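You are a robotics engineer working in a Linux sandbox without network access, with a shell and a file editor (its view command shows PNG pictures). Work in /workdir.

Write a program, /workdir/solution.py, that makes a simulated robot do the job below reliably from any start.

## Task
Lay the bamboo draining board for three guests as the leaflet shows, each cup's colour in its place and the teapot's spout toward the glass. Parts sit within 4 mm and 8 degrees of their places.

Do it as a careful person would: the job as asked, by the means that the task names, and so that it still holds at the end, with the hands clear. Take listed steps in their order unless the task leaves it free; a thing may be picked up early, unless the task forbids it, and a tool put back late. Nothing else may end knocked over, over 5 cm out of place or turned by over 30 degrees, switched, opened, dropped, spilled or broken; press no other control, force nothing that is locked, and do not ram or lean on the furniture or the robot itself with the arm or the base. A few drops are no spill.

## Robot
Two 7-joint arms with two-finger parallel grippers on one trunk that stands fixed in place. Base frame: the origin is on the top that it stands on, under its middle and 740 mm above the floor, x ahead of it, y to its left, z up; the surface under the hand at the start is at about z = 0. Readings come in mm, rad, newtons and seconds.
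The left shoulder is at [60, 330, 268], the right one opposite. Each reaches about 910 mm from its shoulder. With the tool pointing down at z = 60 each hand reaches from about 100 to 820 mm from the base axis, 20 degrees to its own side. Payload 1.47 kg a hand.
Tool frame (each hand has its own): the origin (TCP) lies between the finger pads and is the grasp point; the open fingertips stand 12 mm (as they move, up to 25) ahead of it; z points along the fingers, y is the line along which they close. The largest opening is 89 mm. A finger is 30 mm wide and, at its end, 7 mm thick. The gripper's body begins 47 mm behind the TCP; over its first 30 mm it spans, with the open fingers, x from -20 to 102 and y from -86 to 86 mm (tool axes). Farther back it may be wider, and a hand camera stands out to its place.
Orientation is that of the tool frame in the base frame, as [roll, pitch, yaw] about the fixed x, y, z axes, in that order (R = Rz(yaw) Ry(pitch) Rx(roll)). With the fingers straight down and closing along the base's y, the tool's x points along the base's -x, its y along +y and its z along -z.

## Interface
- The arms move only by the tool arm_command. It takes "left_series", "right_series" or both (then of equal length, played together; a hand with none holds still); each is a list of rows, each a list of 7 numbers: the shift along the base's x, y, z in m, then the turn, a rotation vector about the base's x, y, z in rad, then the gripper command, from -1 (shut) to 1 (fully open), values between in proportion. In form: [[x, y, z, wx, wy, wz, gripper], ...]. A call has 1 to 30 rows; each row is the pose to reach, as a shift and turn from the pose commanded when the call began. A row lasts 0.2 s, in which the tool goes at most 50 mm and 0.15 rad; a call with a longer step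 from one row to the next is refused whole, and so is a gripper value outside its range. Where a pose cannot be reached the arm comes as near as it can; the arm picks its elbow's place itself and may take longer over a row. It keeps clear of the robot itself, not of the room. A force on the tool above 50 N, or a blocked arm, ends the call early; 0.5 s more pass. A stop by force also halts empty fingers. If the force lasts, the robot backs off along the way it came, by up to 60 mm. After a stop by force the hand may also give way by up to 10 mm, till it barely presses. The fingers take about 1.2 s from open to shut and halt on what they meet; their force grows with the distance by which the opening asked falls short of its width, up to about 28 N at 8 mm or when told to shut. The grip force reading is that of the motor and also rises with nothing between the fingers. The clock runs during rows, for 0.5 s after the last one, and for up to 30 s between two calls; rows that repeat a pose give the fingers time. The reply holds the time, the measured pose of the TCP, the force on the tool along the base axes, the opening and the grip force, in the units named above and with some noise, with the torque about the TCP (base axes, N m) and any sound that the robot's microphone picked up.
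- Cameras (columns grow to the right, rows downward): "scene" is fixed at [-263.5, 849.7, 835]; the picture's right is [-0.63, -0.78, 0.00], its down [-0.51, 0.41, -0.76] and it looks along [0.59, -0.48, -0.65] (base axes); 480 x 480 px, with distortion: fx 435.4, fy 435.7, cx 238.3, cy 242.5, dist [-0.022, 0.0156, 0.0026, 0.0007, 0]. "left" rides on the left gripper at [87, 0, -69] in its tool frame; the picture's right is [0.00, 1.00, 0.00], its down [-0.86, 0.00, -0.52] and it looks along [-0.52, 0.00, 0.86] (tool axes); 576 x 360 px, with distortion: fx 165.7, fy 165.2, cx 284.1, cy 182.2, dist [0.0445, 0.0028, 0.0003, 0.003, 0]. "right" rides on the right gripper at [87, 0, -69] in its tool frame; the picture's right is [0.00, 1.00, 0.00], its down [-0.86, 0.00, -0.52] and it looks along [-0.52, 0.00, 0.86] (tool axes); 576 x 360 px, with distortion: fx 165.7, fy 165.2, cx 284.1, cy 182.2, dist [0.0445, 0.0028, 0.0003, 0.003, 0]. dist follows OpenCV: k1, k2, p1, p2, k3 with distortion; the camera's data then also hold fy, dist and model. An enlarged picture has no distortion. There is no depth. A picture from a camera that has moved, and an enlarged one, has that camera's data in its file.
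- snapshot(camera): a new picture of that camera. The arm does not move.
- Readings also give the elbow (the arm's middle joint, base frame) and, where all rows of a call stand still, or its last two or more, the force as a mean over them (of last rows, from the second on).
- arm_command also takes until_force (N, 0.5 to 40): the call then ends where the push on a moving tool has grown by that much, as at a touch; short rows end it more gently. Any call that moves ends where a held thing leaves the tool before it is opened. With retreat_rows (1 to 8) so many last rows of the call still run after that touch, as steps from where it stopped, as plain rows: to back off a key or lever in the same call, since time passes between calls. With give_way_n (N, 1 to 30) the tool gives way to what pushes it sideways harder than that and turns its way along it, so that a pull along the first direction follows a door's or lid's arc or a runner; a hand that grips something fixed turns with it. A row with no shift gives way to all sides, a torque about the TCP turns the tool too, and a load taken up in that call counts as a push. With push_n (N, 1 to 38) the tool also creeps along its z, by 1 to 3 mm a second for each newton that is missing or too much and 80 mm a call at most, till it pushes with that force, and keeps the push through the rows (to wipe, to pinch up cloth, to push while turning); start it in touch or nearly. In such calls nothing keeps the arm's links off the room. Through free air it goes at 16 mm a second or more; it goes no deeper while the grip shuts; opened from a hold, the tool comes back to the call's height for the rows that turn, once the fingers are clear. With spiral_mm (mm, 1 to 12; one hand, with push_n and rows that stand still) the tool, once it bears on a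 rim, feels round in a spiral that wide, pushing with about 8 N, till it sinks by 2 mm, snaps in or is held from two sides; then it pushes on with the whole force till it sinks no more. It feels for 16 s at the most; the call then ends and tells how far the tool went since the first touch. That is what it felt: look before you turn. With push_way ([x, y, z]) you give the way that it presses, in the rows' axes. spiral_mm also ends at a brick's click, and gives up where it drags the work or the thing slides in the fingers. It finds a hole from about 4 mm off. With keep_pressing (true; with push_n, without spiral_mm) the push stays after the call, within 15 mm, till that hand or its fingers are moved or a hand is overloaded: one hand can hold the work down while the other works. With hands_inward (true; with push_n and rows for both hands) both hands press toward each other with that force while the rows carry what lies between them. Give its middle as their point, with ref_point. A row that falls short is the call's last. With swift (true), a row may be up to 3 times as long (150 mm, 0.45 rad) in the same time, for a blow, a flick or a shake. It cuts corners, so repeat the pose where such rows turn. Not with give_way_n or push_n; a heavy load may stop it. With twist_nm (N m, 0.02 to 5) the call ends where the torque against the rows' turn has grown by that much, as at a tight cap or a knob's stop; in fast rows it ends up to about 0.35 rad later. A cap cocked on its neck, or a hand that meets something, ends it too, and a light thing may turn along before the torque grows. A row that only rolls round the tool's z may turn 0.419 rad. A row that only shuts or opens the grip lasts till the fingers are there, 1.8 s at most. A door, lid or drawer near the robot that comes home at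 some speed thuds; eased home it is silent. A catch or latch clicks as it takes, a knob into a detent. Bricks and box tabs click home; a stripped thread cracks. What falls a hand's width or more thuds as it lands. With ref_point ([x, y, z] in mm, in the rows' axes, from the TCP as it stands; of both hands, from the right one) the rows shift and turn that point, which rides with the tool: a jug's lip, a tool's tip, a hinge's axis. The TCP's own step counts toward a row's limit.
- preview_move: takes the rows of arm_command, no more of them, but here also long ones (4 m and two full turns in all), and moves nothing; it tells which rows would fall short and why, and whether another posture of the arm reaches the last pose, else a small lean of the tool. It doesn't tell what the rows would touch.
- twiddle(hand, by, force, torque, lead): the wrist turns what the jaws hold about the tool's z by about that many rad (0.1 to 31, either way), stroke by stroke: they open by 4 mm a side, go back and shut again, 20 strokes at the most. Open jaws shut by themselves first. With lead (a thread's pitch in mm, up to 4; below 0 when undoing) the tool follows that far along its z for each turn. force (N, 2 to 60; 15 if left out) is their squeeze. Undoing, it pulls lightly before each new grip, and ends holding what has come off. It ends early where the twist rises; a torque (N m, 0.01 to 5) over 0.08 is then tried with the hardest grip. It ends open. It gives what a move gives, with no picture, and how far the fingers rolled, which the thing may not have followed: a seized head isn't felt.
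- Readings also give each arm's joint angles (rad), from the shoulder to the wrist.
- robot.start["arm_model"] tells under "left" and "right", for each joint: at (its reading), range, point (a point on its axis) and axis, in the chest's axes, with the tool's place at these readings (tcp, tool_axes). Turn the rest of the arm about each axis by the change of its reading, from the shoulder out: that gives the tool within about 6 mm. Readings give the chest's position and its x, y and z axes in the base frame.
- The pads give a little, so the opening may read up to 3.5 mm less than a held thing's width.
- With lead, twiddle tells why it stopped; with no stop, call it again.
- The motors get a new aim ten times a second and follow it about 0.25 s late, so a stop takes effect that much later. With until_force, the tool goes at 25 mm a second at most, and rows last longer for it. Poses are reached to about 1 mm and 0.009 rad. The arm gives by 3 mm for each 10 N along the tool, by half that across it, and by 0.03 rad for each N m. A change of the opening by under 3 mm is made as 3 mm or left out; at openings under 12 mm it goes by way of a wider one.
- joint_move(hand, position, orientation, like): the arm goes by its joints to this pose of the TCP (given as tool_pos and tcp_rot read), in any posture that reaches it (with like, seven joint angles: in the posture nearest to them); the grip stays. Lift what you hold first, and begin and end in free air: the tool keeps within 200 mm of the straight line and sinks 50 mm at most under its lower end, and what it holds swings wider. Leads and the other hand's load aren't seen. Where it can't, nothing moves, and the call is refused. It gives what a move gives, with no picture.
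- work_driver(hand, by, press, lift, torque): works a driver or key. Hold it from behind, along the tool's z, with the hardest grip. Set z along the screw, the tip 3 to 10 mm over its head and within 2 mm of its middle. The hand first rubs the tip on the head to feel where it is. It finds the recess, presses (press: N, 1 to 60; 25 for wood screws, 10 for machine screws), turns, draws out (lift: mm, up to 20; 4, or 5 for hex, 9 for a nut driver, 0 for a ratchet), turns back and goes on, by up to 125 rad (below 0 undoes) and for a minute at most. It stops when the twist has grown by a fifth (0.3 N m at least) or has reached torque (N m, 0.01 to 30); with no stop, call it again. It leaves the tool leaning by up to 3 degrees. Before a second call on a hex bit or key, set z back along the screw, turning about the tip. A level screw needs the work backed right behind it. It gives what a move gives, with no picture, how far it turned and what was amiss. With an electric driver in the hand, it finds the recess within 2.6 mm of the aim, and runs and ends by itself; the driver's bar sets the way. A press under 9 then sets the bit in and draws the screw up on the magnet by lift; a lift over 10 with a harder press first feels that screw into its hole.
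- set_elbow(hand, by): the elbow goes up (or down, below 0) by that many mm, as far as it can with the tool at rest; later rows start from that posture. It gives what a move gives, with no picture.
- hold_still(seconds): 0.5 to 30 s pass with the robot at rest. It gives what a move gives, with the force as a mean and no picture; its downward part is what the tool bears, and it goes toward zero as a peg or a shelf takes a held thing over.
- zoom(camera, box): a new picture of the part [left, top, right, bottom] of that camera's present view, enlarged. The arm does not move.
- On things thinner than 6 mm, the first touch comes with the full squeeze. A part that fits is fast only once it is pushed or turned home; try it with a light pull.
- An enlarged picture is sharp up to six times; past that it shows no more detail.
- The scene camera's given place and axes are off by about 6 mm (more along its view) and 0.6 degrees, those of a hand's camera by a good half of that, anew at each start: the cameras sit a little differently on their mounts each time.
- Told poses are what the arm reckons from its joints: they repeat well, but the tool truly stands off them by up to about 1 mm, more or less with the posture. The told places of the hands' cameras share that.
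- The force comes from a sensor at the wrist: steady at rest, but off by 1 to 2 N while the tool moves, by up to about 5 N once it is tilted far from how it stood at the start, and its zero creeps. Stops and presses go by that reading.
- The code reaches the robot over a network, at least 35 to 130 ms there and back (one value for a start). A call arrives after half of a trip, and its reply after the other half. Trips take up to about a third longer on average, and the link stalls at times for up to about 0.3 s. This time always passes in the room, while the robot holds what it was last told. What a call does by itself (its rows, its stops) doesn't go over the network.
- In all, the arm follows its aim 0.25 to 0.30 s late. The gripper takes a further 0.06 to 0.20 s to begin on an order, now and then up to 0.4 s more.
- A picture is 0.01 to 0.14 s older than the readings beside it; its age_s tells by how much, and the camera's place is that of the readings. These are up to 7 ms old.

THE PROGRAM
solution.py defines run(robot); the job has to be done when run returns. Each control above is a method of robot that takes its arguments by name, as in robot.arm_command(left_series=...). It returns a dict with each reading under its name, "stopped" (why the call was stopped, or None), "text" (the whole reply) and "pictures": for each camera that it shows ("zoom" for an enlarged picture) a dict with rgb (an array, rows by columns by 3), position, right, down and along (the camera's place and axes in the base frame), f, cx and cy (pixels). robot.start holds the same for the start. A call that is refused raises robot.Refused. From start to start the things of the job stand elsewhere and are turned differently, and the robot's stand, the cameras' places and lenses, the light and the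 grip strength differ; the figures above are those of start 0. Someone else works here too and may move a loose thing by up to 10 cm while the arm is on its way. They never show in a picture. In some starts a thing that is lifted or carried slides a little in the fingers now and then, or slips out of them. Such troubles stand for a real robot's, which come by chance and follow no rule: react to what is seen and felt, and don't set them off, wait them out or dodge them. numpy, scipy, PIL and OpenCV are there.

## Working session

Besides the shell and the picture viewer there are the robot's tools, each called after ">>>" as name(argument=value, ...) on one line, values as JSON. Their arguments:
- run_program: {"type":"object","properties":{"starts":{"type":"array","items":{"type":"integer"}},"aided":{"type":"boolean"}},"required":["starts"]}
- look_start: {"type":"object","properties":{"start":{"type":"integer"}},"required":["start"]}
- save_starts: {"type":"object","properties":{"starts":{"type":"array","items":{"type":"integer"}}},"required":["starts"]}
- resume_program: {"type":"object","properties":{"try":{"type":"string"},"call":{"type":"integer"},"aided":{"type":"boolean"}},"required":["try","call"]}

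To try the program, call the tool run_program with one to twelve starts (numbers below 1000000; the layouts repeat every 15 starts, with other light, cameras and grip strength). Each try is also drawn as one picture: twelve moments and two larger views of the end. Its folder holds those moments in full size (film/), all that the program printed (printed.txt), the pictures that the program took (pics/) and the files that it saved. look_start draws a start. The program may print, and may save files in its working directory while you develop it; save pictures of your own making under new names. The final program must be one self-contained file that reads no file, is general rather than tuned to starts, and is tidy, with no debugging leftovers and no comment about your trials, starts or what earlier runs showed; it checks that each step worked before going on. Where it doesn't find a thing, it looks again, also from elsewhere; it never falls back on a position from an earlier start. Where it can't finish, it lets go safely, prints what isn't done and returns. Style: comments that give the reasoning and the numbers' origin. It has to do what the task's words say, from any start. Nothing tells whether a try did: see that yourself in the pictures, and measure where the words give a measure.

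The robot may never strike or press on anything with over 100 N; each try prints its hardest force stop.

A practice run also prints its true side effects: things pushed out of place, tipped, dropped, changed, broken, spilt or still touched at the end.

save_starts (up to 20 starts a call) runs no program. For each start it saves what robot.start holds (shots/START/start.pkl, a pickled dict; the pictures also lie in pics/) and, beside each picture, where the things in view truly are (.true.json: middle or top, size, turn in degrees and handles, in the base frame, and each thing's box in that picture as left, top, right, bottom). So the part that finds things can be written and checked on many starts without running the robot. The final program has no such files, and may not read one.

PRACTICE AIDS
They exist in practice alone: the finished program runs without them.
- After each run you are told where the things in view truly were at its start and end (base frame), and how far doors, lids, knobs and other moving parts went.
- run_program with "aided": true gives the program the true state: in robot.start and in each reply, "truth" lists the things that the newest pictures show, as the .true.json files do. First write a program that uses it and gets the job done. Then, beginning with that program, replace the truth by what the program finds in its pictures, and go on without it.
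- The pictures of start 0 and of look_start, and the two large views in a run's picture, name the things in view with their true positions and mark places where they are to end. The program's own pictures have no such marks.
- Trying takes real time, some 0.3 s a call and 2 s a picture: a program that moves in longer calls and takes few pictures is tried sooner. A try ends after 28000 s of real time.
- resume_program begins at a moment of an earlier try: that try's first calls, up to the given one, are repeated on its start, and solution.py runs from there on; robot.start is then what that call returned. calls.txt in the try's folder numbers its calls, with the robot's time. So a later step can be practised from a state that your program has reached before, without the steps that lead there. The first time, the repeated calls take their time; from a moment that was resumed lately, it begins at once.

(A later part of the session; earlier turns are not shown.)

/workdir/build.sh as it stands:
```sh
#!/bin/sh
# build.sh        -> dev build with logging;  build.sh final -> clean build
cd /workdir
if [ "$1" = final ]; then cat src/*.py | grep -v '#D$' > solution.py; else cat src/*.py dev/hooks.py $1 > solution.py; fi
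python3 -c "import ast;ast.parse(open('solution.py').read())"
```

```bash
cd /workdir && cat src/30_vision.py
```

```text
# ---------------------------------------------------------------------------
# Seeing.  Everything is found by its edges: they hold under any light.
# ---------------------------------------------------------------------------

def camera_pose(picture):
    axes = np.array([picture["right"], picture["down"], picture["along"]]).T
    return pose_of(picture["position"], Rotation.from_matrix(axes).as_rotvec())


def slopes(image, blur):
    smooth = cv2.GaussianBlur(image, (0, 0), blur)
    return cv2.Sobel(smooth, cv2.CV_32F, 1, 0, scale=1 / 8), cv2.Sobel(smooth, cv2.CV_32F, 0, 1, scale=1 / 8)


def faint_slope(squares):
    """The slope at which an edge counts half.  Most pixels show plain surfaces, so the median is the grain's."""
    return 0.5 + 2.5 * np.sqrt(np.median(squares))


class View:
    """An enlarged (and so undistorted) picture of a hand camera."""

    def __init__(self, picture, tool, opening, mount):
        self.rgb = picture["rgb"]
        self.tool, self.told = tool, camera_pose(picture)
        self.camera = self.told @ mount
        self.f, self.centre = picture["f"], np.array([picture["cx"], picture["cy"]])
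        gx, gy = slopes(self.rgb.astype(np.float32), 1.0)
        self.faint = faint_slope((gx ** 2 + gy ** 2).sum(axis=2))
        self.free = np.zeros(self.rgb.shape[:2], np.uint8)
        self.free[3:-3, 3:-3] = 1
        for box in finger_boxes(opening) + HAND_BOXES[:1]:
            self.hide(self.free, apply(tool, corners(box)))

    @property
    def eye(self):
        return self.camera[:3, 3]

    def project(self, points):
        """Pixels and depths of points of the base frame."""
        local = (points - self.eye) @ self.camera[:3, :3]
        depth = local[..., 2]
        return self.centre + self.f * local[..., :2] / np.maximum(depth, 1e-3)[..., None], depth

    def hide(self, mask, points):
        """Clear the part of the mask that the hull of these points covers."""
        pixels, depth = self.project(points)
        if (depth > 5).sum() > 2:
            hull = cv2.convexHull(np.round(pixels[depth > 5]).astype(np.int32))
            cv2.fillConvexPoly(mask, hull, 0)
            cv2.polylines(mask, [hull], True, 0, 7)

    def behind(self, hulls):
        """The same view, less what the given bodies hide."""
        other = object.__new__(View)
        other.__dict__.update(self.__dict__, free=self.free.copy())
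        for hull in hulls:
            other.hide(other.free, hull)
        return other

    def shows(self, points):
        pixels, depth = self.project(points)
        height, width = self.free.shape
        column = np.clip(np.round(pixels[..., 0]), 0, width - 1).astype(int)
        row = np.clip(np.round(pixels[..., 1]), 0, height - 1).astype(int)
        return (depth > 10) & (self.free[row, column] > 0)

    def across(self, outline, offsets):
        """The colour slopes across and along an outline, at these pixel offsets to its side."""
        pixels = self.project(outline[:, :3])[0]
        along = self.project(outline[:, :3] + 0.1 * outline[:, 3:6])[0] - pixels
        along /= np.linalg.norm(along, axis=1, keepdims=True) + 1e-12
        left = np.c_[along[:, 1], -along[:, 0]]
        spots = (pixels[:, None] + offsets[None, :, None] * left[:, None]).astype(np.float32)
        # The slopes are worked out afresh for just this patch, since a survey holds a hundred pictures at once.
        x0, y0 = np.maximum(spots.min(axis=(0, 1)) - 5, 0).astype(int).tolist()
        x1, y1 = (spots.max(axis=(0, 1)) + 7).astype(int)
        gx, gy = (cv2.remap(g, spots[..., 0] - x0, spots[..., 1] - y0, cv2.INTER_LINEAR)
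                  for g in slopes(self.rgb[y0:y1, x0:x1].astype(np.float32), 1.0))
        return (gx * left[:, None, :1] + gy * left[:, None, 1:],
                gx * along[:, None, :1] + gy * along[:, None, 1:], left)

    def probe(self, outline, reach):
        """For each edge point in sight, the picture's nearest edge within reach (mm).

        Gives the points, how their pixels move across the edge as they move,
        the pixel offsets to the edges found, and weights.
        """
        outline = outline[self.shows(outline[:, :3])]
        if len(outline) == 0:
            return np.zeros((0, 3)), np.zeros((0, 3)), np.zeros(0), np.zeros(0)
        pixels, depth = self.project(outline[:, :3])
        span = np.clip(reach * self.f / depth, 1.5, 60)
        offsets = np.arange(-np.ceil(span.max()) - 1, np.ceil(span.max()) + 2)
        slope, _, left = self.across(outline, offsets)
        size = np.linalg.norm(slope, axis=2)
        inner = size[:, 1:-1]
        peak = (inner >= size[:, :-2]) & (inner > size[:, 2:]) & (np.abs(offsets[1:-1]) <= span[:, None])
        peak &= slope[:, 1:-1].sum(axis=2) * outline[:, 6:] >= 0
        best = (inner * peak * np.exp(-(offsets[1:-1] / span[:, None]) ** 2)).argmax(axis=1)
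        rows = np.arange(len(outline))
        before, at, after = (size[rows, best + k] for k in range(3))
        found = peak[rows, best]
        offset = offsets[best + 1] + found * 0.5 * (before - after) / np.minimum(before - 2 * at + after, -1e-9)
        ray = (pixels - self.centre) / self.f
        rate = (self.f / depth)[:, None] * np.c_[left, -(left * ray).sum(axis=1)] @ self.camera[:3, :3].T
        return outline[:, :3], rate, offset * found, found * at ** 2 / (at ** 2 + self.faint ** 2)

    def agreement(self, outline):
        """For each edge point in sight: near 1 on an edge of its direction, near 0 by chance."""
        outline = outline[self.shows(outline[:, :3])]
        if len(outline) == 0:
            return np.zeros(0)
        across, along, _ = self.across(outline, np.array([-0.5, 0.0, 0.5]))
        across, along = (across ** 2).sum(axis=(1, 2)), (along ** 2).sum(axis=(1, 2))
        return (across - along) / (across + along + 3 * self.faint ** 2)

    def from_above(self, grid):
        """The edges on a level grid of points, and how much this picture counts at each.

        An edge is a complex number of up to unit size at twice its normal's
        angle, which makes it the same whichever side is the brighter.
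        """
        step = grid[0, 1, 0] - grid[0, 0, 0]
        pixels, depth = self.project(grid)
        rise = self.eye[2] - grid[0, 0, 2]
        # Pixels to a grid step, in the direction that perspective shortens most.
        detail = step * self.f * rise / np.maximum(depth * np.linalg.norm(grid - self.eye, axis=2), 1)
        weight = ndimage.minimum_filter(self.shows(grid), 5) * np.clip(1.4 * detail - 0.4, 0, 1)
        if not weight.any():
            return 0.0, 0.0
        image = cv2.GaussianBlur(self.rgb.astype(np.float32), (0, 0), 0.4 * np.median(detail[weight > 0]))
        gx, gy = slopes(cv2.remap(image, pixels.astype(np.float32), None, cv2.INTER_LINEAR), 0.7)
        squares = (gx ** 2 + gy ** 2).sum(axis=2)
        return weight * ((gx + 1j * gy) ** 2).sum(axis=2) / (squares + faint_slope(squares[weight > 0]) ** 2), weight


def edge_map(views, grid):
    """The mean of the pictures' edges on a level grid.  Only edges at that height agree between pictures."""
    total, weights = np.zeros(grid.shape[:2], np.complex64), np.full(grid.shape[:2], 0.3)
    for view in views:
        shown = ndimage.binary_dilation(view.shows(grid[::12, ::12]))
        if shown.any():
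            part = tuple(slice(12 * cut.start, 12 * cut.stop) for cut in ndimage.find_objects(shown.astype(int))[0])
            edges, weight = view.from_above(grid[part])
            total[part] += edges
            weights[part] += weight
    return total / weights.astype(np.float32)


def search(shape, views, area, count, floor=0.0, yaws=None):
    """The likeliest poses of a shape that stands upright on a floor, within an area (x0, x1, y0, y1)."""
    step, edges = shape.grain, shape.plan
    reach = np.hypot(edges[:, 0], edges[:, 1]).max()
    margin = int(reach / step) + 4
    xs, ys = (low + step * (np.arange(fft.next_fast_len(int((high - low) / step) + 2 * margin + 1)) - margin)
              for low, high in (area[:2], area[2:]))
    grid = np.stack(np.broadcast_arrays(xs, ys[:, None], floor + edges[0, 2]), axis=2)
    spectrum = fft.fft2(edge_map(views, grid))
    if yaws is None:
        # In turns that move the farthest edge by two grid steps; a teapot's rim is round like a cup's.
        yaws = np.arange(0, shape.period, 2 * step / reach) if shape.period and shape.tubes is None else [0.0]
    best, best_yaw = np.full(spectrum.shape, -1.0), np.zeros(spectrum.shape)
    for yaw in yaws:
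        turned = carried(upright(0, 0, 0, yaw), edges)
        columns, rows = np.round(turned[:, :2] / step).astype(int).T
        template = np.zeros_like(spectrum)
        np.add.at(template, (rows, columns), -(turned[:, 3] + 1j * turned[:, 4]) ** 2)
        score = fft.ifft2(spectrum * fft.fft2(template).conj()).real
        best_yaw[score > best] = yaw
        best = np.maximum(best, score)
    best[(ys < area[2]) | (ys > area[3])] = -1
    best[:, (xs < area[0]) | (xs > area[1])] = -1
    peaks = np.argwhere((best == ndimage.maximum_filter(best, 21)) & (best > 0.05 * len(edges)))
    return [upright(xs[column], ys[row], floor, best_yaw[row, column])
            for row, column in sorted(peaks, key=lambda peak: -best[tuple(peak)])[:count]]


def robust_step(jacobian, offset, weight, spread, so_far, scale):
    """One Gauss-Newton step that disregards offsets well over scale (pixels).

    spread tells how far each unknown is likely to lie from its first guess,
    and so_far how far it has gone already.
    """
    step, trust = np.zeros(len(spread)), weight
    for _ in range(6):
        weighted = jacobian.T * trust
        step = np.linalg.solve(weighted @ jacobian + np.diag(1 / spread ** 2),
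                               weighted @ offset - so_far / spread ** 2)
        trust = weight / (1 + ((offset - jacobian @ step) / scale) ** 2) ** 2
    return step


def rigid_jacobian(points, rate, origin):
    return np.c_[rate, np.cross(points - origin, rate)]


def fit(shape, pose, views, spread, reaches=(2.5, 1.5, 1.0, 0.6)):
    """The pose, near the given one, at which a shape's edges lie on those of the pictures."""
    spread, so_far = np.maximum(spread * (1, 1, 1, 1, 1, shape.period > 0), 1e-6), np.zeros(6)
    for reach in reaches if views else ():
        points, rate, offset, weight = (np.concatenate(column) for column in zip(
            *(view.probe(shape.outline_from(pose, view.eye), reach) for view in views)))
        if weight.sum() < 5:
            break
        scale = np.maximum(0.6, 0.4 * reach * np.linalg.norm(rate, axis=1))
        step = robust_step(rigid_jacobian(points, rate, pose[:3, 3]), offset, weight, spread, so_far, scale)
        pose, so_far = nudged(pose, step), so_far + step
    return pose


def support(shape, pose, views):
    """How well the pictures bear a pose out (0 to 1), and how much of the shape they show (1: all, once)."""
    outlines = [shape.outline_from(pose, view.eye) for view in views]
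    values = np.concatenate([view.agreement(outline) for view, outline in zip(views, outlines)])
    return (values.mean() if len(values) else 0.0), len(values) / len(outlines[0])


def showing(shape, pose, views):
    return [view for view in views if view.shows(apply(pose, shape.plan[::4, :3])).any()]


def spout_turned(shape, pose, views):
    """The teapot's pose turned so that its spout and handle lie on those of the pictures."""
    def score(turned):
        values = np.concatenate([view.agreement(shape.tube_outline(turned, view.eye)) for view in views])
        return values.sum() / (len(values) + 30)
    return max((pose @ upright(0, 0, 0, yaw) for yaw in np.radians(np.arange(0, 360, 2))), key=score)


# How far a fit may go along and about x, y and z: on its floor, at any height, or tipped as well.
FLAT = np.array([3, 3, 0, 0, 0, 0.05])
UPRIGHT = np.array([3, 3, 3, 0, 0, 0.05])
ASKEW = np.array([3, 3, 3, 0.1, 0.1, 0.05])


def best_fit(shape, guesses, views, freedom, reaches=(2.5, 1.5, 1.0, 0.6)):
    """The best pose that a fit reaches from these guesses, its support, and how much of it shows."""
    best = None, 0.0, 0.0
    for guess in guesses if views else []:
        if shape.tubes is not None:
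            guess = spout_turned(shape, fit(shape, guess, views, freedom, reaches), views)
        pose = shape.turned_like(fit(shape, guess, views, freedom, reaches), guess)
        score, seen = support(shape, pose, views)
        if best[0] is None or score > best[1]:
            best = pose, score, seen
    return best


def refit_lying(shape, pose, views):
    """A fit to a part on its side easily takes one end for the other, or a shoulder for an end: try the neighbouring poses."""
    steps = [upright(*step) for step in ((0, 0, 0, np.pi), (10, 0), (-10, 0), (0, 5), (0, -5), (0, 0, 0, 0.3), (0, 0, 0, -0.3))]
    best, tries = (pose, 0.0), [pose, pose @ steps[0]]
    while True:
        other = best_fit(shape, [fit(shape, guess, views, 3 * FLAT, (8, 5, 3)) for guess in tries], views, ASKEW)
        if other[1] < best[1] + 0.03:
            return best[0]
        best, tries = other, [upright(*other[0][:2, 3], pose[2, 3], yaw_of(other[0])) @ step for step in steps]


def tipped_ways(shape, pose, eye):
    """Guesses that look alike from this eye, for a part that leans on its seat's edge or has slid in the fingers.

    A rim is 3 mm wide, so a fit from farther off than 2 mm would take one of its edges for the other.
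    """
    top = pose_of((0, 0, shape.edges[0, 2]))
    sight = eye - (pose @ top)[:3, 3]
    return [nudged(pose @ top, (*(sight * rise / sight[2]), *turn, 0)) @ inverse(top) for rise in (-8, -4, 0, 4, 8)
            for turn in ((0, 0), (0.15, 0), (-0.15, 0), (0, 0.15), (0, -0.15))]


def swivelled_ways(pose, tool, opening):
    """Guesses for a part that has turned between the pads, about their middles or their corners."""
    hinges = [tool @ pose_of((x, 0, fingertip(opening) - 6)) for x in (-10, 0, 10)]
    return [hinge @ pose_of(turn=(0, angle, 0)) @ inverse(hinge) @ pose for hinge in hinges for angle in np.arange(-1.5, 1.6, 0.15)]


def tint_inside(shape, pose, views):
    """A cup's colour as in TINTS.  Its rim often glares white, its inside does not."""
    points = apply(pose, np.vstack([circle(share * shape.width / 2, shape.height)[:, :3] for share in (0.2, 0.4, 0.6)]))
    colours = np.vstack([view.rgb[rows, columns] for view in views
                         for columns, rows in [np.round(view.project(points[view.shows(points)])[0]).astype(int).T]])
    colours = colours[colours.max(axis=1) < 250]
    return np.median(np.diff(np.log(colours + 10.0)), axis=0) if len(colours) else np.array(TINTS["white"])


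def fit_mount(board, pose, views):
    """How a hand camera truly sits on its mount, from views of the board with the wrist turned.

    The board lies level at a known height, which gives the camera's height and
    tilt; that it must not seem to move as the wrist turns gives the rest.
    """
    # The mount is said to be off by some 4 mm and 0.35 degrees.
    spread = np.array([50, 50, 1e-6, 1e-6, 1e-6, 0.1, 4, 4, 5, 0.007, 0.007, 0.007])
    mount, so_far = np.eye(4), np.zeros(12)
    for reach in (12, 8, 6, 4, 3, 2, 1.5, 1, 0.7):
        blocks = []
        for view in views:
            view.camera = view.told @ mount
            points, rate, offset, weight = view.probe(board.outline_from(pose, view.eye), reach)
            of_camera = -rigid_jacobian(points, rate, view.eye) @ np.kron(np.eye(2), view.told[:3, :3])
            blocks.append((np.c_[rigid_jacobian(points, rate, pose[:3, 3]), of_camera], offset, weight))
        jacobian, offset, weight = (np.concatenate(column) for column in zip(*blocks))
        scale = np.maximum(0.6, 0.4 * reach * np.linalg.norm(jacobian[:, :3], axis=1))
        step = robust_step(jacobian, offset, weight, spread, so_far, scale)
        pose, mount, so_far = nudged(pose, step[:6]), nudged(mount, step[6:]), so_far + step
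    for view in views:
        view.camera = view.told @ mount
    return mount, pose
```

```bash
cd /workdir && cat src/40_arm.py src/50_scene.py
```

```text
# ---------------------------------------------------------------------------
# The arms.
# ---------------------------------------------------------------------------

FULL_OPENING = 88.9
# From robot.start["arm_model"]: the links, and where the wrist's centre lies from the TCP.
UPPER_ARM, FOREARM, WRIST_BACK, WRIST_ASIDE = 297.7, 351.2, 247.0, 76.0
ARM_SPAN = (140.0, 644.0)  # shoulder to wrist: its 134 to 649 mm less a margin
MAX_AZIMUTH = 1.15         # farther round, a raised arm comes near the trunk, the other arm or the wall
MAX_TWIST = 2.9            # the last joint ends at 3.05
LINK_RADIUS = 65.0


class Trouble(Exception):
    """A step did not work.  The job goes on from what is seen next."""


class OutOfReach(Trouble):
    pass


class NoRoom(Trouble):
    pass


def fingertip(opening):
    """How far the fingertips stand ahead of the TCP.

    They swing on 55 mm links: 12 mm when wide open, 25 mm when nearly shut.
    """
    return np.sqrt(55 ** 2 - ((opening - 17) / 2) ** 2) - 29.6


def finger_boxes(opening):
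    """Both fingers with their linkage, as boxes in the tool frame (from side views)."""
    inner, tip = opening / 2, fingertip(opening)
    one = [(-15, 15, inner, inner + 7, tip - 12, tip),
           (-15, 15, inner, inner + 15, tip - 42, tip - 12),
           (-13, 13, inner - 2, inner + 22, tip - 56, tip - 42),
           (-10, 10, inner - 8, inner + 36, tip - 68, tip - 54),
           (-10, 10, inner - 8, 57 + opening / 3, tip - 90, tip - 66)]
    return one + [(x0, x1, -y1, -y0, z0, z1) for x0, x1, y0, y1, z0, z1 in one]


# The gripper's body in two steps, the block on its back, the camera, its bracket and the wrist.
HAND_BOXES = [(-26, 26, -52, 52, -85, -47), (-38, 38, -52, 52, -180, -85), (-57, -33, -17, 17, -127, -85),
              (66, 102, -22, 22, -90, -47), (38, 90, -12, 12, -135, -75), (-48, 48, -48, 48, -300, -180)]


@cache
def hand_points(opening):
    """Points at most 14 mm apart all over the hand, in the tool frame."""
    points = []
    for box in finger_boxes(opening) + HAND_BOXES:
        low, high = np.array(box[::2]), np.array(box[1::2])
        grid = np.array(list(itertools.product(*(np.linspace(a, b, int((b - a) / 14) + 2) for a, b in zip(low, high)))))
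        points.append(grid[((grid == low) | (grid == high)).any(axis=1)])
    return np.vstack(points)


def tool_pose(position, heading, lean=0.0):
    """The tool pointing down, its camera looking along heading.

    lean tips it about the line along which the fingers close, so the pads stay
    upright; above 0 it brings the camera's side down.
    """
    return upright(*position, heading) @ pose_of(turn=(0, np.pi - lean, 0))


class Arm:
    """One arm with its gripper and camera.

    A stance is (radius, azimuth, height, twist, lean) about the arm's own
    column; twist is 0 with the camera on the far side.  With the elbow on top
    each of these is close to one joint's work, so a move by the joints passes
    through blends of the two stances.
    """

    def __init__(self, robot, side):
        self.robot, self.side = robot, side
        self.outward = 1 if side == "left" else -1
        start = robot.start
        self.shoulder = np.array(start["arm_model"][side]["point"][0]) + start["chest position"]
        self.lens = start["pictures"][side]
        self.mount = np.eye(4)
        self.read(start)
        self.aim, self.asked = self.pose, self.opening
        self.camera_on_tool = inverse(self.pose) @ camera_pose(self.lens)

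    def read(self, reply):
        self.pose = pose_of(reply[self.side + "_tool_pos"],
                            Rotation.from_euler("xyz", reply[self.side + "_tcp_rot"]).as_rotvec())
        self.opening = reply[self.side + "_grip_width"]
        self.stopped = reply["stopped"]
        self.time, self.reply = reply["time_s"], reply  #D

    @property
    def is_empty(self):
        """Fingers with nothing between them reach the opening that they are asked for."""
        return self.opening < self.asked + 1 or "left the tool" in (self.stopped or "")

    def stance_of(self, tool):
        x, y = tool[:2, 3] - self.shoulder[:2]
        azimuth = np.arctan2(y, x)
        twist = wrap(np.arctan2(-tool[0, 1], tool[1, 1]) - azimuth - np.pi)
        return np.array([np.hypot(x, y), azimuth, tool[2, 3], twist, np.arctan2(-tool[2, 0], -tool[2, 2])])

    def tool_at(self, stance):
        radius, azimuth, height, twist, lean = stance
        x, y = self.shoulder[:2] + radius * np.array([np.cos(azimuth), np.sin(azimuth)])
        return tool_pose((x, y, height), azimuth + np.pi + twist, lean)

    def stretch(self, x, y):
        """How far a point lies off where this arm works most easily: 400 mm out, and ahead rather than aside."""
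        radius, azimuth, *_ = self.stance_of(tool_pose((x, y, 0), 0))
        return abs(radius - 400) + radius * max(0, abs(azimuth) - MAX_AZIMUTH) * 2

    def wrist_at(self, tool):
        behind = apply(tool, (0, 0, -WRIST_BACK))
        home = (self.shoulder - behind) * (1, 1, 0)
        home -= tool[:3, 2] * (home @ tool[:3, 2])
        return behind + WRIST_ASIDE * home / np.linalg.norm(home)

    def slack(self, tool):
        """How far the wrist is inside its reach at this pose; below 0 if it is outside."""
        span = np.linalg.norm(self.wrist_at(tool) - self.shoulder)
        return min(span - ARM_SPAN[0], ARM_SPAN[1] - span)

    def link_points(self, tool):
        """The elbow and the forearm's middle, for a pose within reach."""
        wrist = self.wrist_at(tool)
        span = np.linalg.norm(wrist - self.shoulder)
        ahead = (wrist - self.shoulder) / span
        outward = (tool[:3, 3] - self.shoulder) * (1, 1, 0)
        over = np.cross(np.cross(outward, UP), ahead)
        along = (span ** 2 + UPPER_ARM ** 2 - FOREARM ** 2) / (2 * span)
        elbow = self.shoulder + along * ahead + np.sqrt(UPPER_ARM ** 2 - along ** 2) * over / np.linalg.norm(over)
        return np.array([elbow, (elbow + wrist) / 2])

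    def arrive(self, reply, tool):
        """Take a move's readings; tells whether it ran to its end."""
        self.read(reply)
        # Poses are reached to about 1 mm; after a stop or a shortfall the robot counts from where it is.
        arrived = self.stopped is None and np.linalg.norm(self.pose[:3, 3] - tool[:3, 3]) < 4
        self.aim = tool if arrived else self.pose
        return arrived

    def swing(self, tool):
        """Go by the joints, to the posture with the elbow on top: rows would let it drift sideways."""
        _, azimuth, _, twist, _ = self.stance_of(tool)
        # The right arm is the left one's mirror image, so its joints count the other way.
        like = [-self.outward * azimuth, 0.0, 0.0, 2.0, 0.0, 1.2, self.outward * twist]
        try:
            reply = self.robot.joint_move(hand=self.side, position=tool[:3, 3].tolist(), like=[float(angle) for angle in like],
                                          orientation=Rotation.from_matrix(tool[:3, :3]).as_euler("xyz").tolist())
        except self.robot.Refused:
            raise OutOfReach(f"the {self.side} arm finds no way") from None
        if not self.arrive(reply, tool):
            raise Trouble(f"the {self.side} arm stopped on its way")

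    def rows(self, tool, step):
        """A straight way to this pose, in rows of at most step (mm) and 0.1 rad."""
        shift = tool[:3, 3] - self.aim[:3, 3]
        turn = Rotation.from_matrix(tool[:3, :3] @ self.aim[:3, :3].T).as_rotvec()
        count = min(30, 1 + int(max(np.linalg.norm(shift) / step, np.linalg.norm(turn) / 0.1)))
        grip = float(np.clip(2 * self.asked / FULL_OPENING - 1, -1, 1))
        return {self.side + "_series": [[*(shift * k / count / 1000).tolist(), *(turn * k / count).tolist(), grip]
                                        for k in range(1, count + 1)]}

    def reaches(self, tool):
        return "every row is in reach" in self.robot.preview_move(**self.rows(tool, 45))["text"]

    def slide(self, tool, step=40.0, **options):
        """Go straight to a pose; tells whether the hand got there."""
        return self.arrive(self.robot.arm_command(**self.rows(tool, step), **options), tool)

    def grip(self, opening):
        self.asked = opening
        if abs(opening - self.opening) > 1:
            self.slide(self.aim)

    def zoom(self, box):
        picture = self.robot.zoom(camera=self.side, box=[int(round(side)) for side in box])["pictures"]["zoom"]
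        # The hand may have crept on by a millimetre or two since its move ended.
        self.pose = camera_pose(picture) @ inverse(self.camera_on_tool)
        return View(picture, self.pose, self.opening, self.mount)

    def look_wide(self, times):
        """The picture's upper two thirds (the hand fills the rest), in parts enlarged so many times."""
        height, width = np.array(self.lens["rgb"].shape[:2]) / times
        return [self.zoom([column * width, row * height, (column + 1) * width, (row + 1) * height])
                for row in range(int(np.ceil(times * 2 / 3))) for column in range(times)]

    def look_at(self, points):
        """A list of one picture, enlarged just enough to hold these points; empty if they are out of sight."""
        local = apply(inverse(self.pose @ self.camera_on_tool @ self.mount), points)
        local = local[local[:, 2] > 10]
        if len(local) == 0:
            return []
        ray = np.clip(local[:, :2] / local[:, 2:], -2, 2)
        ray *= 1 + self.lens["dist"][0] * (ray ** 2).sum(axis=1, keepdims=True)
        pixels = ray * self.lens["f"] + (self.lens["cx"], self.lens["cy"])
        size = np.array(self.lens["rgb"].shape[1::-1], float)
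        # The gripper's body fills the lowest sixth of the picture.
        low, high = np.maximum(pixels.min(axis=0), 0), np.minimum(pixels.max(axis=0), size * (1, 5 / 6))
        if (high - low).min() < 3:
            return []
        half = size / 2 * max(1 / 6, *((high - low) / size))
        middle = np.clip((low + high) / 2, half, size - half)
        return [self.zoom([*(middle - half), *(middle + half)])]


# ---------------------------------------------------------------------------
# What stands where.
# ---------------------------------------------------------------------------

# Support for a pose: bare wood gives up to 0.3, a round thing of another kind
# up to 0.6, and the thing itself from 0.6 in deep shade to nearly 1.
THERE, FOUND, SURE = 0.4, 0.5, 0.8
FOUND_LYING = 0.58  # any two straight edges side by side give a part on its side up to 0.55


class Thing:
    """A thing with the pose that it was last seen in, kept relative to whatever carries it."""

    def __init__(self, name, shape, pose=None, base=None, seat=None, sink=0.0):
        self.name, self.kind, self.base, self.seat, self.sink = name, shape, base, seat, sink
        self.shape = shape  # its kind, unless it lies on its side
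        self.carrier, self.offset = None, pose

    @property
    def pose(self):
        return self.offset if self.carrier is None else self.carrier.pose @ self.offset

    def put(self, pose, carrier=None):
        self.carrier, self.offset = carrier, pose if carrier is None else inverse(carrier.pose) @ pose

    def swap(self, other):
        self.carrier, self.offset, other.carrier, other.offset = other.carrier, other.offset, self.carrier, self.offset

    @property
    def has_fallen(self):
        return self.shape is not self.kind

    def stand_up(self):
        """Count it as an upright part again, wherever it is."""
        self.shape, self.offset = self.kind, self.offset @ self.shape.stands

    @property
    def goal(self):
        return self.base.pose @ self.seat

    def sits(self, pose):
        """Seats leave 1.2 mm of play and are 5 mm deep or more, so a part on a seat's edge stands high or askew."""
        error = inverse(self.goal) @ self.shape.turned_like(pose, self.goal)
        return (np.hypot(*error[:2, 3]) < 3 and -4 < error[2, 3] < 2.5
                and tilt_of(error) < np.radians(3.5) and abs(yaw_of(error)) < np.radians(5))

    @property
    def is_home(self):
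        return self.base is None or (self.carrier is self.base and self.base.is_home and self.sits(self.pose))

    def seen_at(self, pose):
        """In its seat a part stands on the seat's floor, which is known better than a picture tells."""
        if self.base.is_home and not self.has_fallen and self.sits(pose):
            self.put(upright(*pose[:2, 3], self.goal[2, 3], yaw_of(pose)), self.base)
        else:
            self.put(pose)

    @property
    def points(self):
        return apply(self.pose, np.vstack(self.shape.hulls))

    @property
    def surround(self):
        """What a picture of it should hold."""
        return 1.2 * self.points - 0.2 * self.points.mean(axis=0)

    def blocks(self):
        """Its body in the base frame, as rows like those of Shape.body with the yaw added."""
        pose, rows = self.pose, []
        for (x, y, length, width, rounding, top, slant), hull in zip(self.shape.body, self.shape.hulls):
            askew = top / 2 * np.sin(tilt_of(pose))
            rows.append((*apply(pose, (x, y, top / 2))[:2], length, width, rounding + askew,
                         apply(pose, hull)[:, 2].max(), slant, yaw_of(pose)))
        return rows


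def gap(points, blocks):
    """The least distance from these points to the blocks, which are solid down to the table: 100 mm at most, 0 or less inside."""
    def sideways(points, blocks):
        x, y, length, width, rounding, _, slant, yaw = blocks.T
        dx, dy, cos, sin = points[:, :1] - x, points[:, 1:2] - y, np.cos(yaw), np.sin(yaw)
        along, across = dx * cos + dy * sin, dy * cos - dx * sin - slant * points[:, 2:]
        return np.hypot(np.maximum(abs(along) - length, 0), np.maximum(abs(across) - width, 0)) - rounding

    middle = points.mean(axis=0, keepdims=True)
    near = blocks[sideways(middle, blocks)[0] < np.linalg.norm(points - middle, axis=1).max() + 100]
    aside, above = sideways(points, near), points[:, 2:] - near[:, 5]
    return np.where(above > 0, np.hypot(np.maximum(aside, 0), above), aside).min(initial=100.0)


def around(pose, reach):
    x, y = pose[:2, 3]
    return x - reach, x + reach, y - reach, y + reach


class Scene:
    def __init__(self):
        self.stand, self.wall = Thing("stand", STAND, np.eye(4)), Thing("wall", WALL)
        self.board, self.leaflet = Thing("board", BOARD), Thing("leaflet", LEAFLET)
        named = {"board": self.board}
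        for name, shape, base, place, sink in STEPS:
            named[name] = Thing(name, shape, None, named[base], upright(*place), sink)
        self.parts = [named[step[0]] for step in STEPS]
        self.table = self.last_loss = None
        self.begun = False  # until a part has been picked up, all are on the table

    def lay_out(self, board):
        self.board.put(board)
        self.last_loss = board
        y = board[1, 3]
        self.wall.put(upright(0, y + TABLE_HALF))
        self.table = (0, TABLE_FRONT, y - TABLE_HALF + 20, y + TABLE_HALF - 20)

    def known(self, *but):
        return [thing for thing in (self.stand, self.wall, self.board, self.leaflet, *self.parts)
                if thing.offset is not None and thing not in but]

    def blocks(self, *but):
        return np.array([row for thing in self.known(*but) for row in thing.blocks()])

    def lost(self):
        return [part for part in self.parts if part.offset is None]

    def loose(self):
        return [part for part in self.parts if part.offset is not None and part.carrier is None]

    def forget(self, thing):
        """Whatever stood on it is no longer known either."""
        for part in self.parts:
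            if part.carrier is thing:
                self.forget(part)
        self.last_loss = thing.pose
        thing.put(None)
        thing.shape = thing.kind

    def unhidden(self, thing, views):
        """These views, less what other things hide of this one: only what stands higher than its edges can."""
        level = apply(thing.pose, thing.shape.edges[:, :3])[:, 2].min()
        hulls = [apply(other.pose, hull) for other in self.known(thing, self.wall) for hull in other.shape.hulls]
        hulls = [np.maximum(hull, (-np.inf, -np.inf, level)) for hull in hulls if hull[:, 2].max() > level + 1]
        return [view.behind(hulls) for view in views]

    def measure(self, thing, views, reach, freedom):
        """The best pose within reach (mm) of where a thing is thought to be, its support, and how much of it shows."""
        if not views:
            return thing.pose, 0.0, 0.0
        shape, guess = thing.shape, thing.pose
        views = self.unhidden(thing, views)
        best = best_fit(shape, [guess], views, freedom)
        if best[1] < SURE and best[2] > 0:
            guesses = search(shape, views, around(guess, reach), 2, guess[2, 3])
            guesses = [shape.turned_like(pose, guess) for pose in guesses]
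            if freedom is ASKEW:
                guesses += [tipped for pose in (guess, *guesses[:1]) for tipped in tipped_ways(shape, pose, views[0].eye)]
            if isinstance(thing.carrier, Arm) and best[1] < FOUND:
                guesses += swivelled_ways(guess, thing.carrier.pose, shape.width)
            other = best_fit(shape, guesses, views, freedom)
            # A sliver of an outline fits anywhere, so another pose must show enough and be clearly better.
            if other[1] > best[1] + 0.08 and other[2] > min(0.3, best[2]):
                best = other
        log("   measure", dump("measure", views, name=thing.name, guess=guess, result=best, freedom=freedom, held=isinstance(thing.carrier, Arm)), thing.name, "moved", (best[0] - guess)[:3, 3], "tilt", np.degrees(tilt_of(best[0])), "yaw", np.degrees(wrap(yaw_of(best[0]) - yaw_of(guess))), "sup", best[1], "seen", best[2], true_error(thing, best[0]))  #D
        return best

    def guesses(self, kind, views, area, count):
        """(shape, pose, freedom) for where parts of a kind may be: on the table, or on the board and what is laid on it."""
        board, outline = np.array(self.board.blocks()), self.board.points
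        x0, y0 = np.maximum(area[::2], outline[:, :2].min(axis=0))
        x1, y1 = np.minimum(area[1::2], outline[:, :2].max(axis=0))

        def on_table(shape):
            return [pose for pose in search(shape, views, area, count) if gap(pose[None, :3, 3], board) > 0]

        def on_board(shape, levels):
            return [pose for level in levels if self.begun and x0 < x1 and y0 < y1
                    for pose in search(shape, views, (x0, x1, y0, y1), 2, level)]

        # An outline is still found from 3 mm above or below, so levels 6 mm apart miss nothing.
        seats = [part.goal[2, 3] + up for part in self.parts if part.kind is kind and part.base.is_home for up in (0, 6)]
        yield from ((kind, pose, FLAT) for pose in on_table(kind))
        yield from ((kind, pose, ASKEW) for pose in on_board(kind, {6 * round(level / 6) - 1 for level in (29, 35, 41, 47, *seats)}))
        if self.begun and kind in FALLEN:
            shape = FALLEN[kind]
            for pose in on_table(shape) + on_board(shape, (BOARD_TOP, BOARD_TOP + 10)):
                yield shape, refit_lying(shape, pose, showing(shape, pose, views)), ASKEW

    def find(self, things, views, area):
        """Give poses to these lost parts: the best borne out among those that stand clear of all else."""
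        candidates = []
        for kind, count in Counter(thing.kind for thing in things).items():
            # The edges of known parts are accounted for, and could pass for this kind's; but it may stand on some of them.
            bases = [base for part in self.parts if part.kind is kind and part.base.is_home for base in (part.base, part.base.base)]
            hulls = [apply(other.pose, hull) for other in self.known(*bases) if other in self.parts for hull in other.shape.hulls]
            unexplained = [view.behind(hulls) for view in views]
            for shape, pose, freedom in self.guesses(kind, unexplained, area, 3 + 2 * count):
                pose, score, seen = best_fit(shape, [pose], showing(shape, pose, unexplained), freedom)
                if score > (FOUND if shape is kind else FOUND_LYING) and seen > 0.5:
                    # A longer outline is less likely to match by chance, or to match a part of something else.
                    candidates.append((score * np.sqrt(len(shape.edges)), kind, shape, pose))
        log("   candidates", [(round(c[0] / np.sqrt(len(c[2].edges)), 2), c[1] is not c[2], c[3][:3, 3].round().tolist()) for c in candidates] if len(things) < 4 else "")  #D
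        for _, kind, shape, pose in sorted(candidates, key=lambda candidate: -candidate[0]):
            for thing in [thing for thing in things if thing.kind is kind and thing.offset is None][:1]:
                # Its middle, from just above where a seat would hold it, must be free of all else.
                core = np.maximum(np.vstack([shape.hulls[0] * 0.7, (0, 0, 0)]), (-np.inf, -np.inf, thing.sink + 2))
                if gap(apply(pose, core), self.blocks()) > 0:
                    thing.shape = shape
                    thing.put(pose)
        for shape in (AROMA_CUP, TASTING_CUP):
            self.sort_by_colour([thing for thing in things if thing.shape is shape], views)
        for thing in things:
            if thing.offset is not None:
                thing.seen_at(thing.pose)
        log("   find", dump("find", views, area=area, names=[thing.name for thing in things], known={thing.name: thing.pose for thing in self.known()}), [(thing.name, None if thing.pose is None else thing.pose[:3, 3].round().tolist()) for thing in things])  #D

    @staticmethod
    def sort_by_colour(cups, views):
        """Share out the poses among these cups of one shape so that each gets the one of its colour."""
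        found = [(cup.offset, cup.carrier, tint_inside(cup.shape, cup.pose, views)) for cup in cups if cup.offset is not None]
        order = min(itertools.permutations(cups, len(found)), key=lambda order: sum(
            np.linalg.norm(tint - TINTS[cup.name.split()[0]]) for cup, (_, _, tint) in zip(order, found)))
        for cup in cups:
            cup.put(None)
        for cup, (offset, carrier, _) in zip(order, found):
            cup.offset, cup.carrier = offset, carrier

    def find_leaflet(self, views):
        """It stands beyond the board and faces the robot; its lower edge leads to it."""
        x, y = self.board.pose[:2, 3]
        guesses = search(LEAFLET, views, (x + 110, TABLE_FRONT, y - 300, y + 300), 3, yaws=-np.pi / 2 + np.arange(-0.5, 0.5, 0.02))
        pose, score, _ = best_fit(LEAFLET, guesses, views, FLAT * 7, (30, 20, 12, 8, 5, 3, 2))
        log("   leaflet", pose[:3, 3] if pose is not None else None, score)  #D
        if score > THERE:
            self.leaflet.put(pose)
```

```bash
cd /workdir && cat src/60_planner.py dev/hooks.py lg.sh
```

```text
# ---------------------------------------------------------------------------
# Choosing the arm, the grip and the way.
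# ---------------------------------------------------------------------------

OPEN_TO_PICK, OPEN_TO_LEAVE = 14, 10  # wider than the part, both sides together
HOVER = 60.0                          # of the fingertips or a part's foot over their aim, for a first look
RELAY = 2.5                           # the cost of setting a part down on its way
TALL = 200.0                          # the stand, the leaflet and the wall are taller, the parts lower
# (radius, greatest azimuth) by which a way may go: round the leaflet, off the wall, or out from beside the trunk.
DETOURS = (None, (430, np.pi), (330, np.pi), (400, 0.9), (330, 0.4))
LEANS = (0.0, 0.17, -0.17, 0.35, -0.35, 0.52, -0.52)


def grips_for(shape):
    """The tool's poses in a part's frame, each with a cost for being less than the plain one."""
    # The teapot is held by its belly, with the spout toward the camera or away from it.
    angles = [end + off for end in (0, np.pi) for off in (0, 0.4, -0.4)] if shape is TEAPOT else [0.0]
    # A coaster can be held toward one end, as far as the 30 mm pads stay on it.
    shifts = (0, 17, -17, 34, -34) if shape is COASTER else [0]
    for lean, angle, shift in itertools.product(LEANS, angles, shifts):
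        # A leaning finger is set so that the part's axis runs slantwise over its pad from near the lower corner.
        aside = 20 * np.sin(lean)
        height = shape.tips + (15 - abs(aside)) * abs(np.sin(lean))
        grip = tool_pose((shift, 0, height), angle, lean) @ pose_of((-aside, 0, -fingertip(shape.width)))
        yield 6 * abs(lean) + abs(np.sin(angle)) + (shift / 25) ** 2, grip


def slanted_grip(shape):
    """For a part on its side: the tool leans 45 degrees toward its mouth, and as far the other way once it stands.

    The pads' lower corners then lie 19 mm under their middles, and the camera
    comes down to 39 mm under the TCP, so the pads go 38 mm up the part.
    """
    x, _, z = apply(shape.stands, (0, 0, 38))
    return tool_pose((x, 0, max(z, 23)), 0, -np.pi / 4) @ pose_of((0, 0, 12 - fingertip(shape.width)))


def hover_height(shape):
    return shape.height - shape.tips + HOVER


@dataclass
class Plan:
    cost: float
    arm: Arm = None
    pick: np.ndarray = None  # the tool's pose on the part
    spot: np.ndarray = None  # where on the table the part goes first; None if it goes straight to its place or onto its foot


class Planner:
    def __init__(self, scene, arms):
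        self.scene, self.arms = scene, arms
        self.refused = []  # (arm, tool pose) that the robot turned out not to reach

    def link_room(self, arm, tool):
        """The robot keeps its links off itself but not off the wall or the leaflet."""
        tall = [row for thing in (self.scene.wall, self.scene.leaflet) if thing.offset is not None for row in thing.blocks()]
        return gap(arm.link_points(tool), np.array(tall)) - LINK_RADIUS

    def berth(self, arm, points):
        """How far these points of a hand lie beyond where the robot may refuse to go, for fear of meeting itself.

        Its previews keep up to 80 mm off a column's axis, and 135 mm off the other arm's from the shoulder up.
        """
        return min((np.hypot(*(points[:, :2] - other.shoulder[:2]).T)
                    - np.where((other is not arm) & (points[:, 2] > 200), 135, 80)).min() for other in self.arms)

    def strain(self, arm, tool, rise, opening, blocks):
        """How awkward it is to come down to this pose from so far above it; infinite if it can't be done."""
        slack = min(arm.slack(tool), arm.slack(raised(tool, rise)))
        twist = abs(arm.stance_of(tool)[3])
        if slack < 0 or twist > MAX_TWIST or any(
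                other is arm and apart(pose, tool) < 12 and np.abs(pose - tool)[:3, :3].max() < 0.3
                for other, pose in self.refused):
            return np.inf
        points = apply(tool, hand_points(round(opening)))
        # What is lower than the fingertips is what the part stands on.
        room = min(gap(points, blocks[blocks[:, 5] > points[:, 2].min() - 0.5]), self.link_room(arm, tool),
                   gap(arm.wrist_at(tool)[None], blocks[blocks[:, 5] < TALL]) - LINK_RADIUS)
        berth = min(self.berth(arm, points), self.berth(arm, points + rise * UP))
        if room < 3 or berth < -20 or points[:, 2].min() < 1:
            return np.inf
        return ((max(0, 15 - room) / 10) ** 2 + (max(0, 40 - slack) / 30) ** 2
                + (max(0, 10 - berth) / 8) ** 2 + 0.05 * twist ** 2)

    def best_turn(self, arm, thing, pose, grip, rise, opening):
        """The strain and the tool's pose for the best of the ways round in which the part is the same."""
        blocks = self.scene.blocks(thing)
        tools = [pose @ upright(0, 0, 0, turn) @ grip for turn in np.arange(0, 6.28, thing.shape.period or np.pi / 12)]
        return min(((self.strain(arm, tool, rise, opening, blocks), tool) for tool in tools), key=lambda pair: pair[0])

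    def best_place(self, arm, thing, goal, grip):
        return self.best_turn(arm, thing, goal, grip, thing.sink + HOVER, thing.shape.width + OPEN_TO_LEAVE)

    def picks(self, thing, pose):
        """All workable (cost, arm, grip, tool) for the part at this pose, the best first."""
        shape = thing.shape
        options = [(cost + strain, arm, grip, tool) for arm in self.arms for cost, grip in grips_for(shape)
                   for strain, tool in [self.best_turn(arm, thing, pose, grip, hover_height(shape), shape.width + OPEN_TO_PICK)]]
        return sorted((option for option in options if option[0] < np.inf), key=lambda option: option[0])

    def best_move(self, thing, picks, goal):
        best = Plan(np.inf)
        for cost, arm, grip, tool in picks:
            if cost >= best.cost:
                break
            cost += self.best_place(arm, thing, goal, grip)[0]
            if cost < best.cost:
                best = Plan(cost, arm, tool)
        return best

    def free_spots(self, thing, arms):
        """Open places on the table, those first that are handy for these arms and not far from the part."""
        _, front, y0, y1 = self.scene.table
        blocks, spots = self.scene.blocks(thing), []
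        for x, y in itertools.product(np.arange(110, front - 150, 30), np.arange(y0 + 80, y1 - 80, 30)):
            room = gap(np.array([(x, y, 0)]), blocks) - thing.shape.radius
            if room > 25:
                stretch = max(80, *(arm.stretch(x, y) for arm in arms))
                spots.append((stretch + 4 * max(0, 45 - room) + 0.1 * apart(thing.pose, upright(x, y)), x, y))
        chosen = []
        for _, x, y in sorted(spots):
            if all(apart(spot, upright(x, y)) > 80 for spot in chosen):
                chosen.append(upright(x, y))
        turns = np.arange(0, thing.shape.period, np.pi / 3) if thing.shape.period else [0.0]
        return [spot @ upright(0, 0, 0, turn) for spot in chosen[:4] for turn in turns]

    def plan_for(self, thing):
        """Straight to its place if that is easy, else by way of the table, to change the grip or the hand."""
        picks = self.picks(thing, levelled(thing.pose))
        best = self.best_move(thing, picks, thing.goal)
        if picks and best.cost > 4:
            for spot in self.free_spots(thing, [picks[0][1]]) + self.free_spots(thing, self.arms):
                first = self.best_move(thing, picks, spot)
                # A poor grip counts only half for a part that is merely set down on the table.
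                cost = first.cost / 2 + RELAY
                if cost < best.cost:
                    cost += self.best_move(thing, self.picks(thing, spot), thing.goal).cost
                    if cost < best.cost:
                        best = Plan(cost, first.arm, first.pick, spot)
        return best

    def plan_upright(self, thing):
        """Stand a fallen part up where it lies, or first carry it to where there is room for that."""
        shape, blocks = thing.shape, self.scene.blocks(thing)

        def from_here(pose):
            tool = pose @ slanted_grip(shape)
            return min((Plan(self.strain(arm, tool, hover_height(shape), shape.width + OPEN_TO_PICK, blocks), arm, tool)
                        for arm in self.arms), key=lambda plan: plan.cost)

        best, picks = from_here(levelled(thing.pose)), self.picks(thing, levelled(thing.pose))
        for spot in self.free_spots(thing, [picks[0][1]]) if picks and best.cost > RELAY else []:
            first = self.best_move(thing, picks, spot)
            cost = first.cost + RELAY + from_here(spot).cost
            if cost < best.cost:
                best = Plan(cost, first.arm, first.pick, spot)
        return best

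    def plan(self, thing):
        """The coasters are all alike, so the loose one that is easiest to move takes this one's part."""
        twins = [part for part in self.scene.parts if part is thing or (
            part.shape is thing.shape is COASTER and part.offset is not None and not part.is_home)]
        plans = []
        for twin in twins:
            thing.swap(twin)
            plans.append((self.plan_upright(thing) if thing.has_fallen else self.plan_for(thing), twin))
            thing.swap(twin)
        best, twin = min(plans, key=lambda pair: pair[0].cost)
        if best.cost == np.inf:
            raise NoRoom(f"no hand has room to move the {thing.name}")
        thing.swap(twin)
        return best

    def plan_aside(self, thing):
        """To some open place on the table."""
        picks = self.picks(thing, levelled(thing.pose))
        for spot in self.free_spots(thing, [picks[0][1]]) if picks else []:
            best = self.best_move(thing, picks, spot)
            if best.arm is not None and apart(spot, thing.pose) > 80:
                return Plan(best.cost, best.arm, best.pick, spot)
        raise NoRoom(f"no hand has room to move the {thing.name} aside")

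    def way(self, arm, goal, detours):
        """Stances that lead to a pose over everything, and no higher than needed: a part that slips falls less far.

        The first is straight over the hand and the last straight over the goal.
        """
        held = [thing for thing in self.scene.parts if thing.carrier is arm]
        # Someone may have moved a loose part by up to 100 mm, and a lost one may be anywhere, even on the board.
        unsure = [drum(part.shape.radius + 100, part.points[:, 2].max(), *part.pose[:2, 3]) for part in self.scene.loose()]
        unsure += [drum(2000, BOARD_TOP + part.shape.height) for part in self.scene.lost()]
        blocks = np.vstack([self.scene.blocks(*held), *((*block, 0) for block in unsure)])
        points = np.vstack([hand_points(round(arm.opening)),
                            *(apply(thing.offset, np.vstack(thing.shape.hulls)) for thing in held)])

        tall = blocks[:, 5] > TALL

        def tall_room(tool):
            """Off what can't be passed over; the robot's berth has a margin of its own, and gets 20 mm's credit."""
            hand = apply(tool, points)
            return min(gap(hand, blocks[tall]), self.berth(arm, hand) + 20)

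        if gap(apply(goal, points), blocks[tall]) < 1:
            raise OutOfReach(f"no room there for the {arm.side} hand")
        tight = [(tool, tall_room(tool)) for tool in (arm.aim, goal)]

        def is_clear(tool, room):
            # Where a way begins or ends close to something tall, the room need only grow from there.
            needed = min(room, *(least - 1 + apart(tool, end) / 8 for end, least in tight))
            return (arm.slack(tool) >= -3 and gap(apply(tool, points), blocks[~tall]) >= room
                    and tall_room(tool) >= needed and self.link_room(arm, tool) >= 2)

        def clear(a, b, room):
            change = np.abs(b - a)
            count = 2 + int((change[0] + a[0] * change[1] + change[2] + 100 * change[3] + 300 * change[4]) / 20)
            return all(is_clear(arm.tool_at(stance), room) for stance in np.linspace(a, b, count))

        ends = np.array([arm.stance_of(arm.aim), arm.stance_of(goal)])
        # A detour has to save 90 mm of height.
        options = sorted(itertools.product(np.arange(ends[:, 2].min(), 460, 15), detours),
                         key=lambda option: option[0] + 90 * bool(option[1]))
        for room, (height, detour) in itertools.product((20, 10, 2), options):
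            stances = list(np.maximum(ends, (-np.inf, -np.inf, height, -np.inf, -np.inf)))
            if detour:
                radius, azimuth = detour
                stances[1:1] = [np.array([radius, np.clip(end[1], -azimuth, azimuth), *end[2:]]) for end in stances]
            if all(clear(a, b, room) for a, b in zip(stances, stances[1:])):
                return stances
        raise OutOfReach(f"no clear way for the {arm.side} hand")

import pickle as _pk, time as _tm, os as _os
_LOG = open('log.txt', 'w')
_S = dict(n=0, truth=None, t=0.0)
def log(*a):
    print(f"{_S['t']:6.1f}", *[np.round(x, 2).tolist() if isinstance(x, np.ndarray) else (round(float(x), 2) if isinstance(x, (float, np.floating)) else x) for x in a], file=_LOG); _LOG.flush()
def _pack(views):
    return [dict(jpg=cv2.imencode('.jpg', v.rgb, [cv2.IMWRITE_JPEG_QUALITY, 97, cv2.IMWRITE_JPEG_SAMPLING_FACTOR, cv2.IMWRITE_JPEG_SAMPLING_FACTOR_444])[1], tool=v.tool, told=v.told, camera=v.camera, f=v.f, centre=v.centre, free=np.packbits(v.free)) for v in views]
_DUMP = open('dump.pkl', 'wb')
def dump(kind, views, **extra):
    _S['n'] += 1
    _pk.dump(dict(kind=kind, n=_S['n'], t=_S['t'], views=_pack(views), truth=_S['truth'], **extra), _DUMP); _DUMP.flush()
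    return _S['n']
def true_error(thing, pose):
    if not _S['truth']: return ''
    c = apply(pose, (0, 0, thing.shape.height / 2)); key = thing.name.split()[-1]
    T = [t for t in _S['truth'] if key in t['name']]
    if not T: return ''
    t = min(T, key=lambda t: np.linalg.norm(c - t['centre']))
    return 'err %s ttilt %s' % (np.round(c - t['centre'], 1).tolist(), t.get('tilt'))
class _Spy:
    def __init__(self, robot): self._r = robot
    def __getattr__(self, name):
        f = getattr(self._r, name)
        if name in ('start', 'Refused'): return f
        def call(**k):
            try: r = f(**k)
            except self._r.Refused as e:
                log('REFUSED', name, str(e)[:300], {a: np.round(b, 2).tolist() for a, b in k.items() if a in ('position', 'orientation')}); raise
            _S['t'] = r.get('time_s', _S['t'])
            if r.get('truth'): _S['truth'] = r['truth']['things'] if isinstance(r['truth'], dict) else r['truth']
            if name != 'zoom' and name != 'preview_move':
                if r.get('stopped') and 'as much as was asked' not in r['stopped']: log('STOPPED', name, r['stopped'][:300])
                for l in r['text'].splitlines():
                    if 'sound' in l.lower() or 'heard' in l.lower(): log('SOUND', l[:200])
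            if name == 'preview_move' and 'every row is in reach' not in r['text']: log('PREVIEW', r['text'][:400])
            return r
        return call
_run = run
def run(robot):
    t0 = _tm.time()
    try: _run(_Spy(robot))
    finally: log('real', _tm.time() - t0, 'cpu', _tm.process_time())
#!/bin/sh
# lg.sh run from to
awk -v a=${2:-0} -v b=${3:-99999} '$1>=a && $1<=b' runs/$1*/log.txt | sed 's/measure //; s/, / /g; s/   */ /g' | cut -c1-${W:-200}
```

```bash
cd /workdir && ./build.sh dev/x9.py && wc -l solution.py && df -h /workdir | tail -1 && du -sh runs
```

```text
1831 solution.py
/dev/vda        252G  4.7G   77G   6% /
3.3G	runs
```

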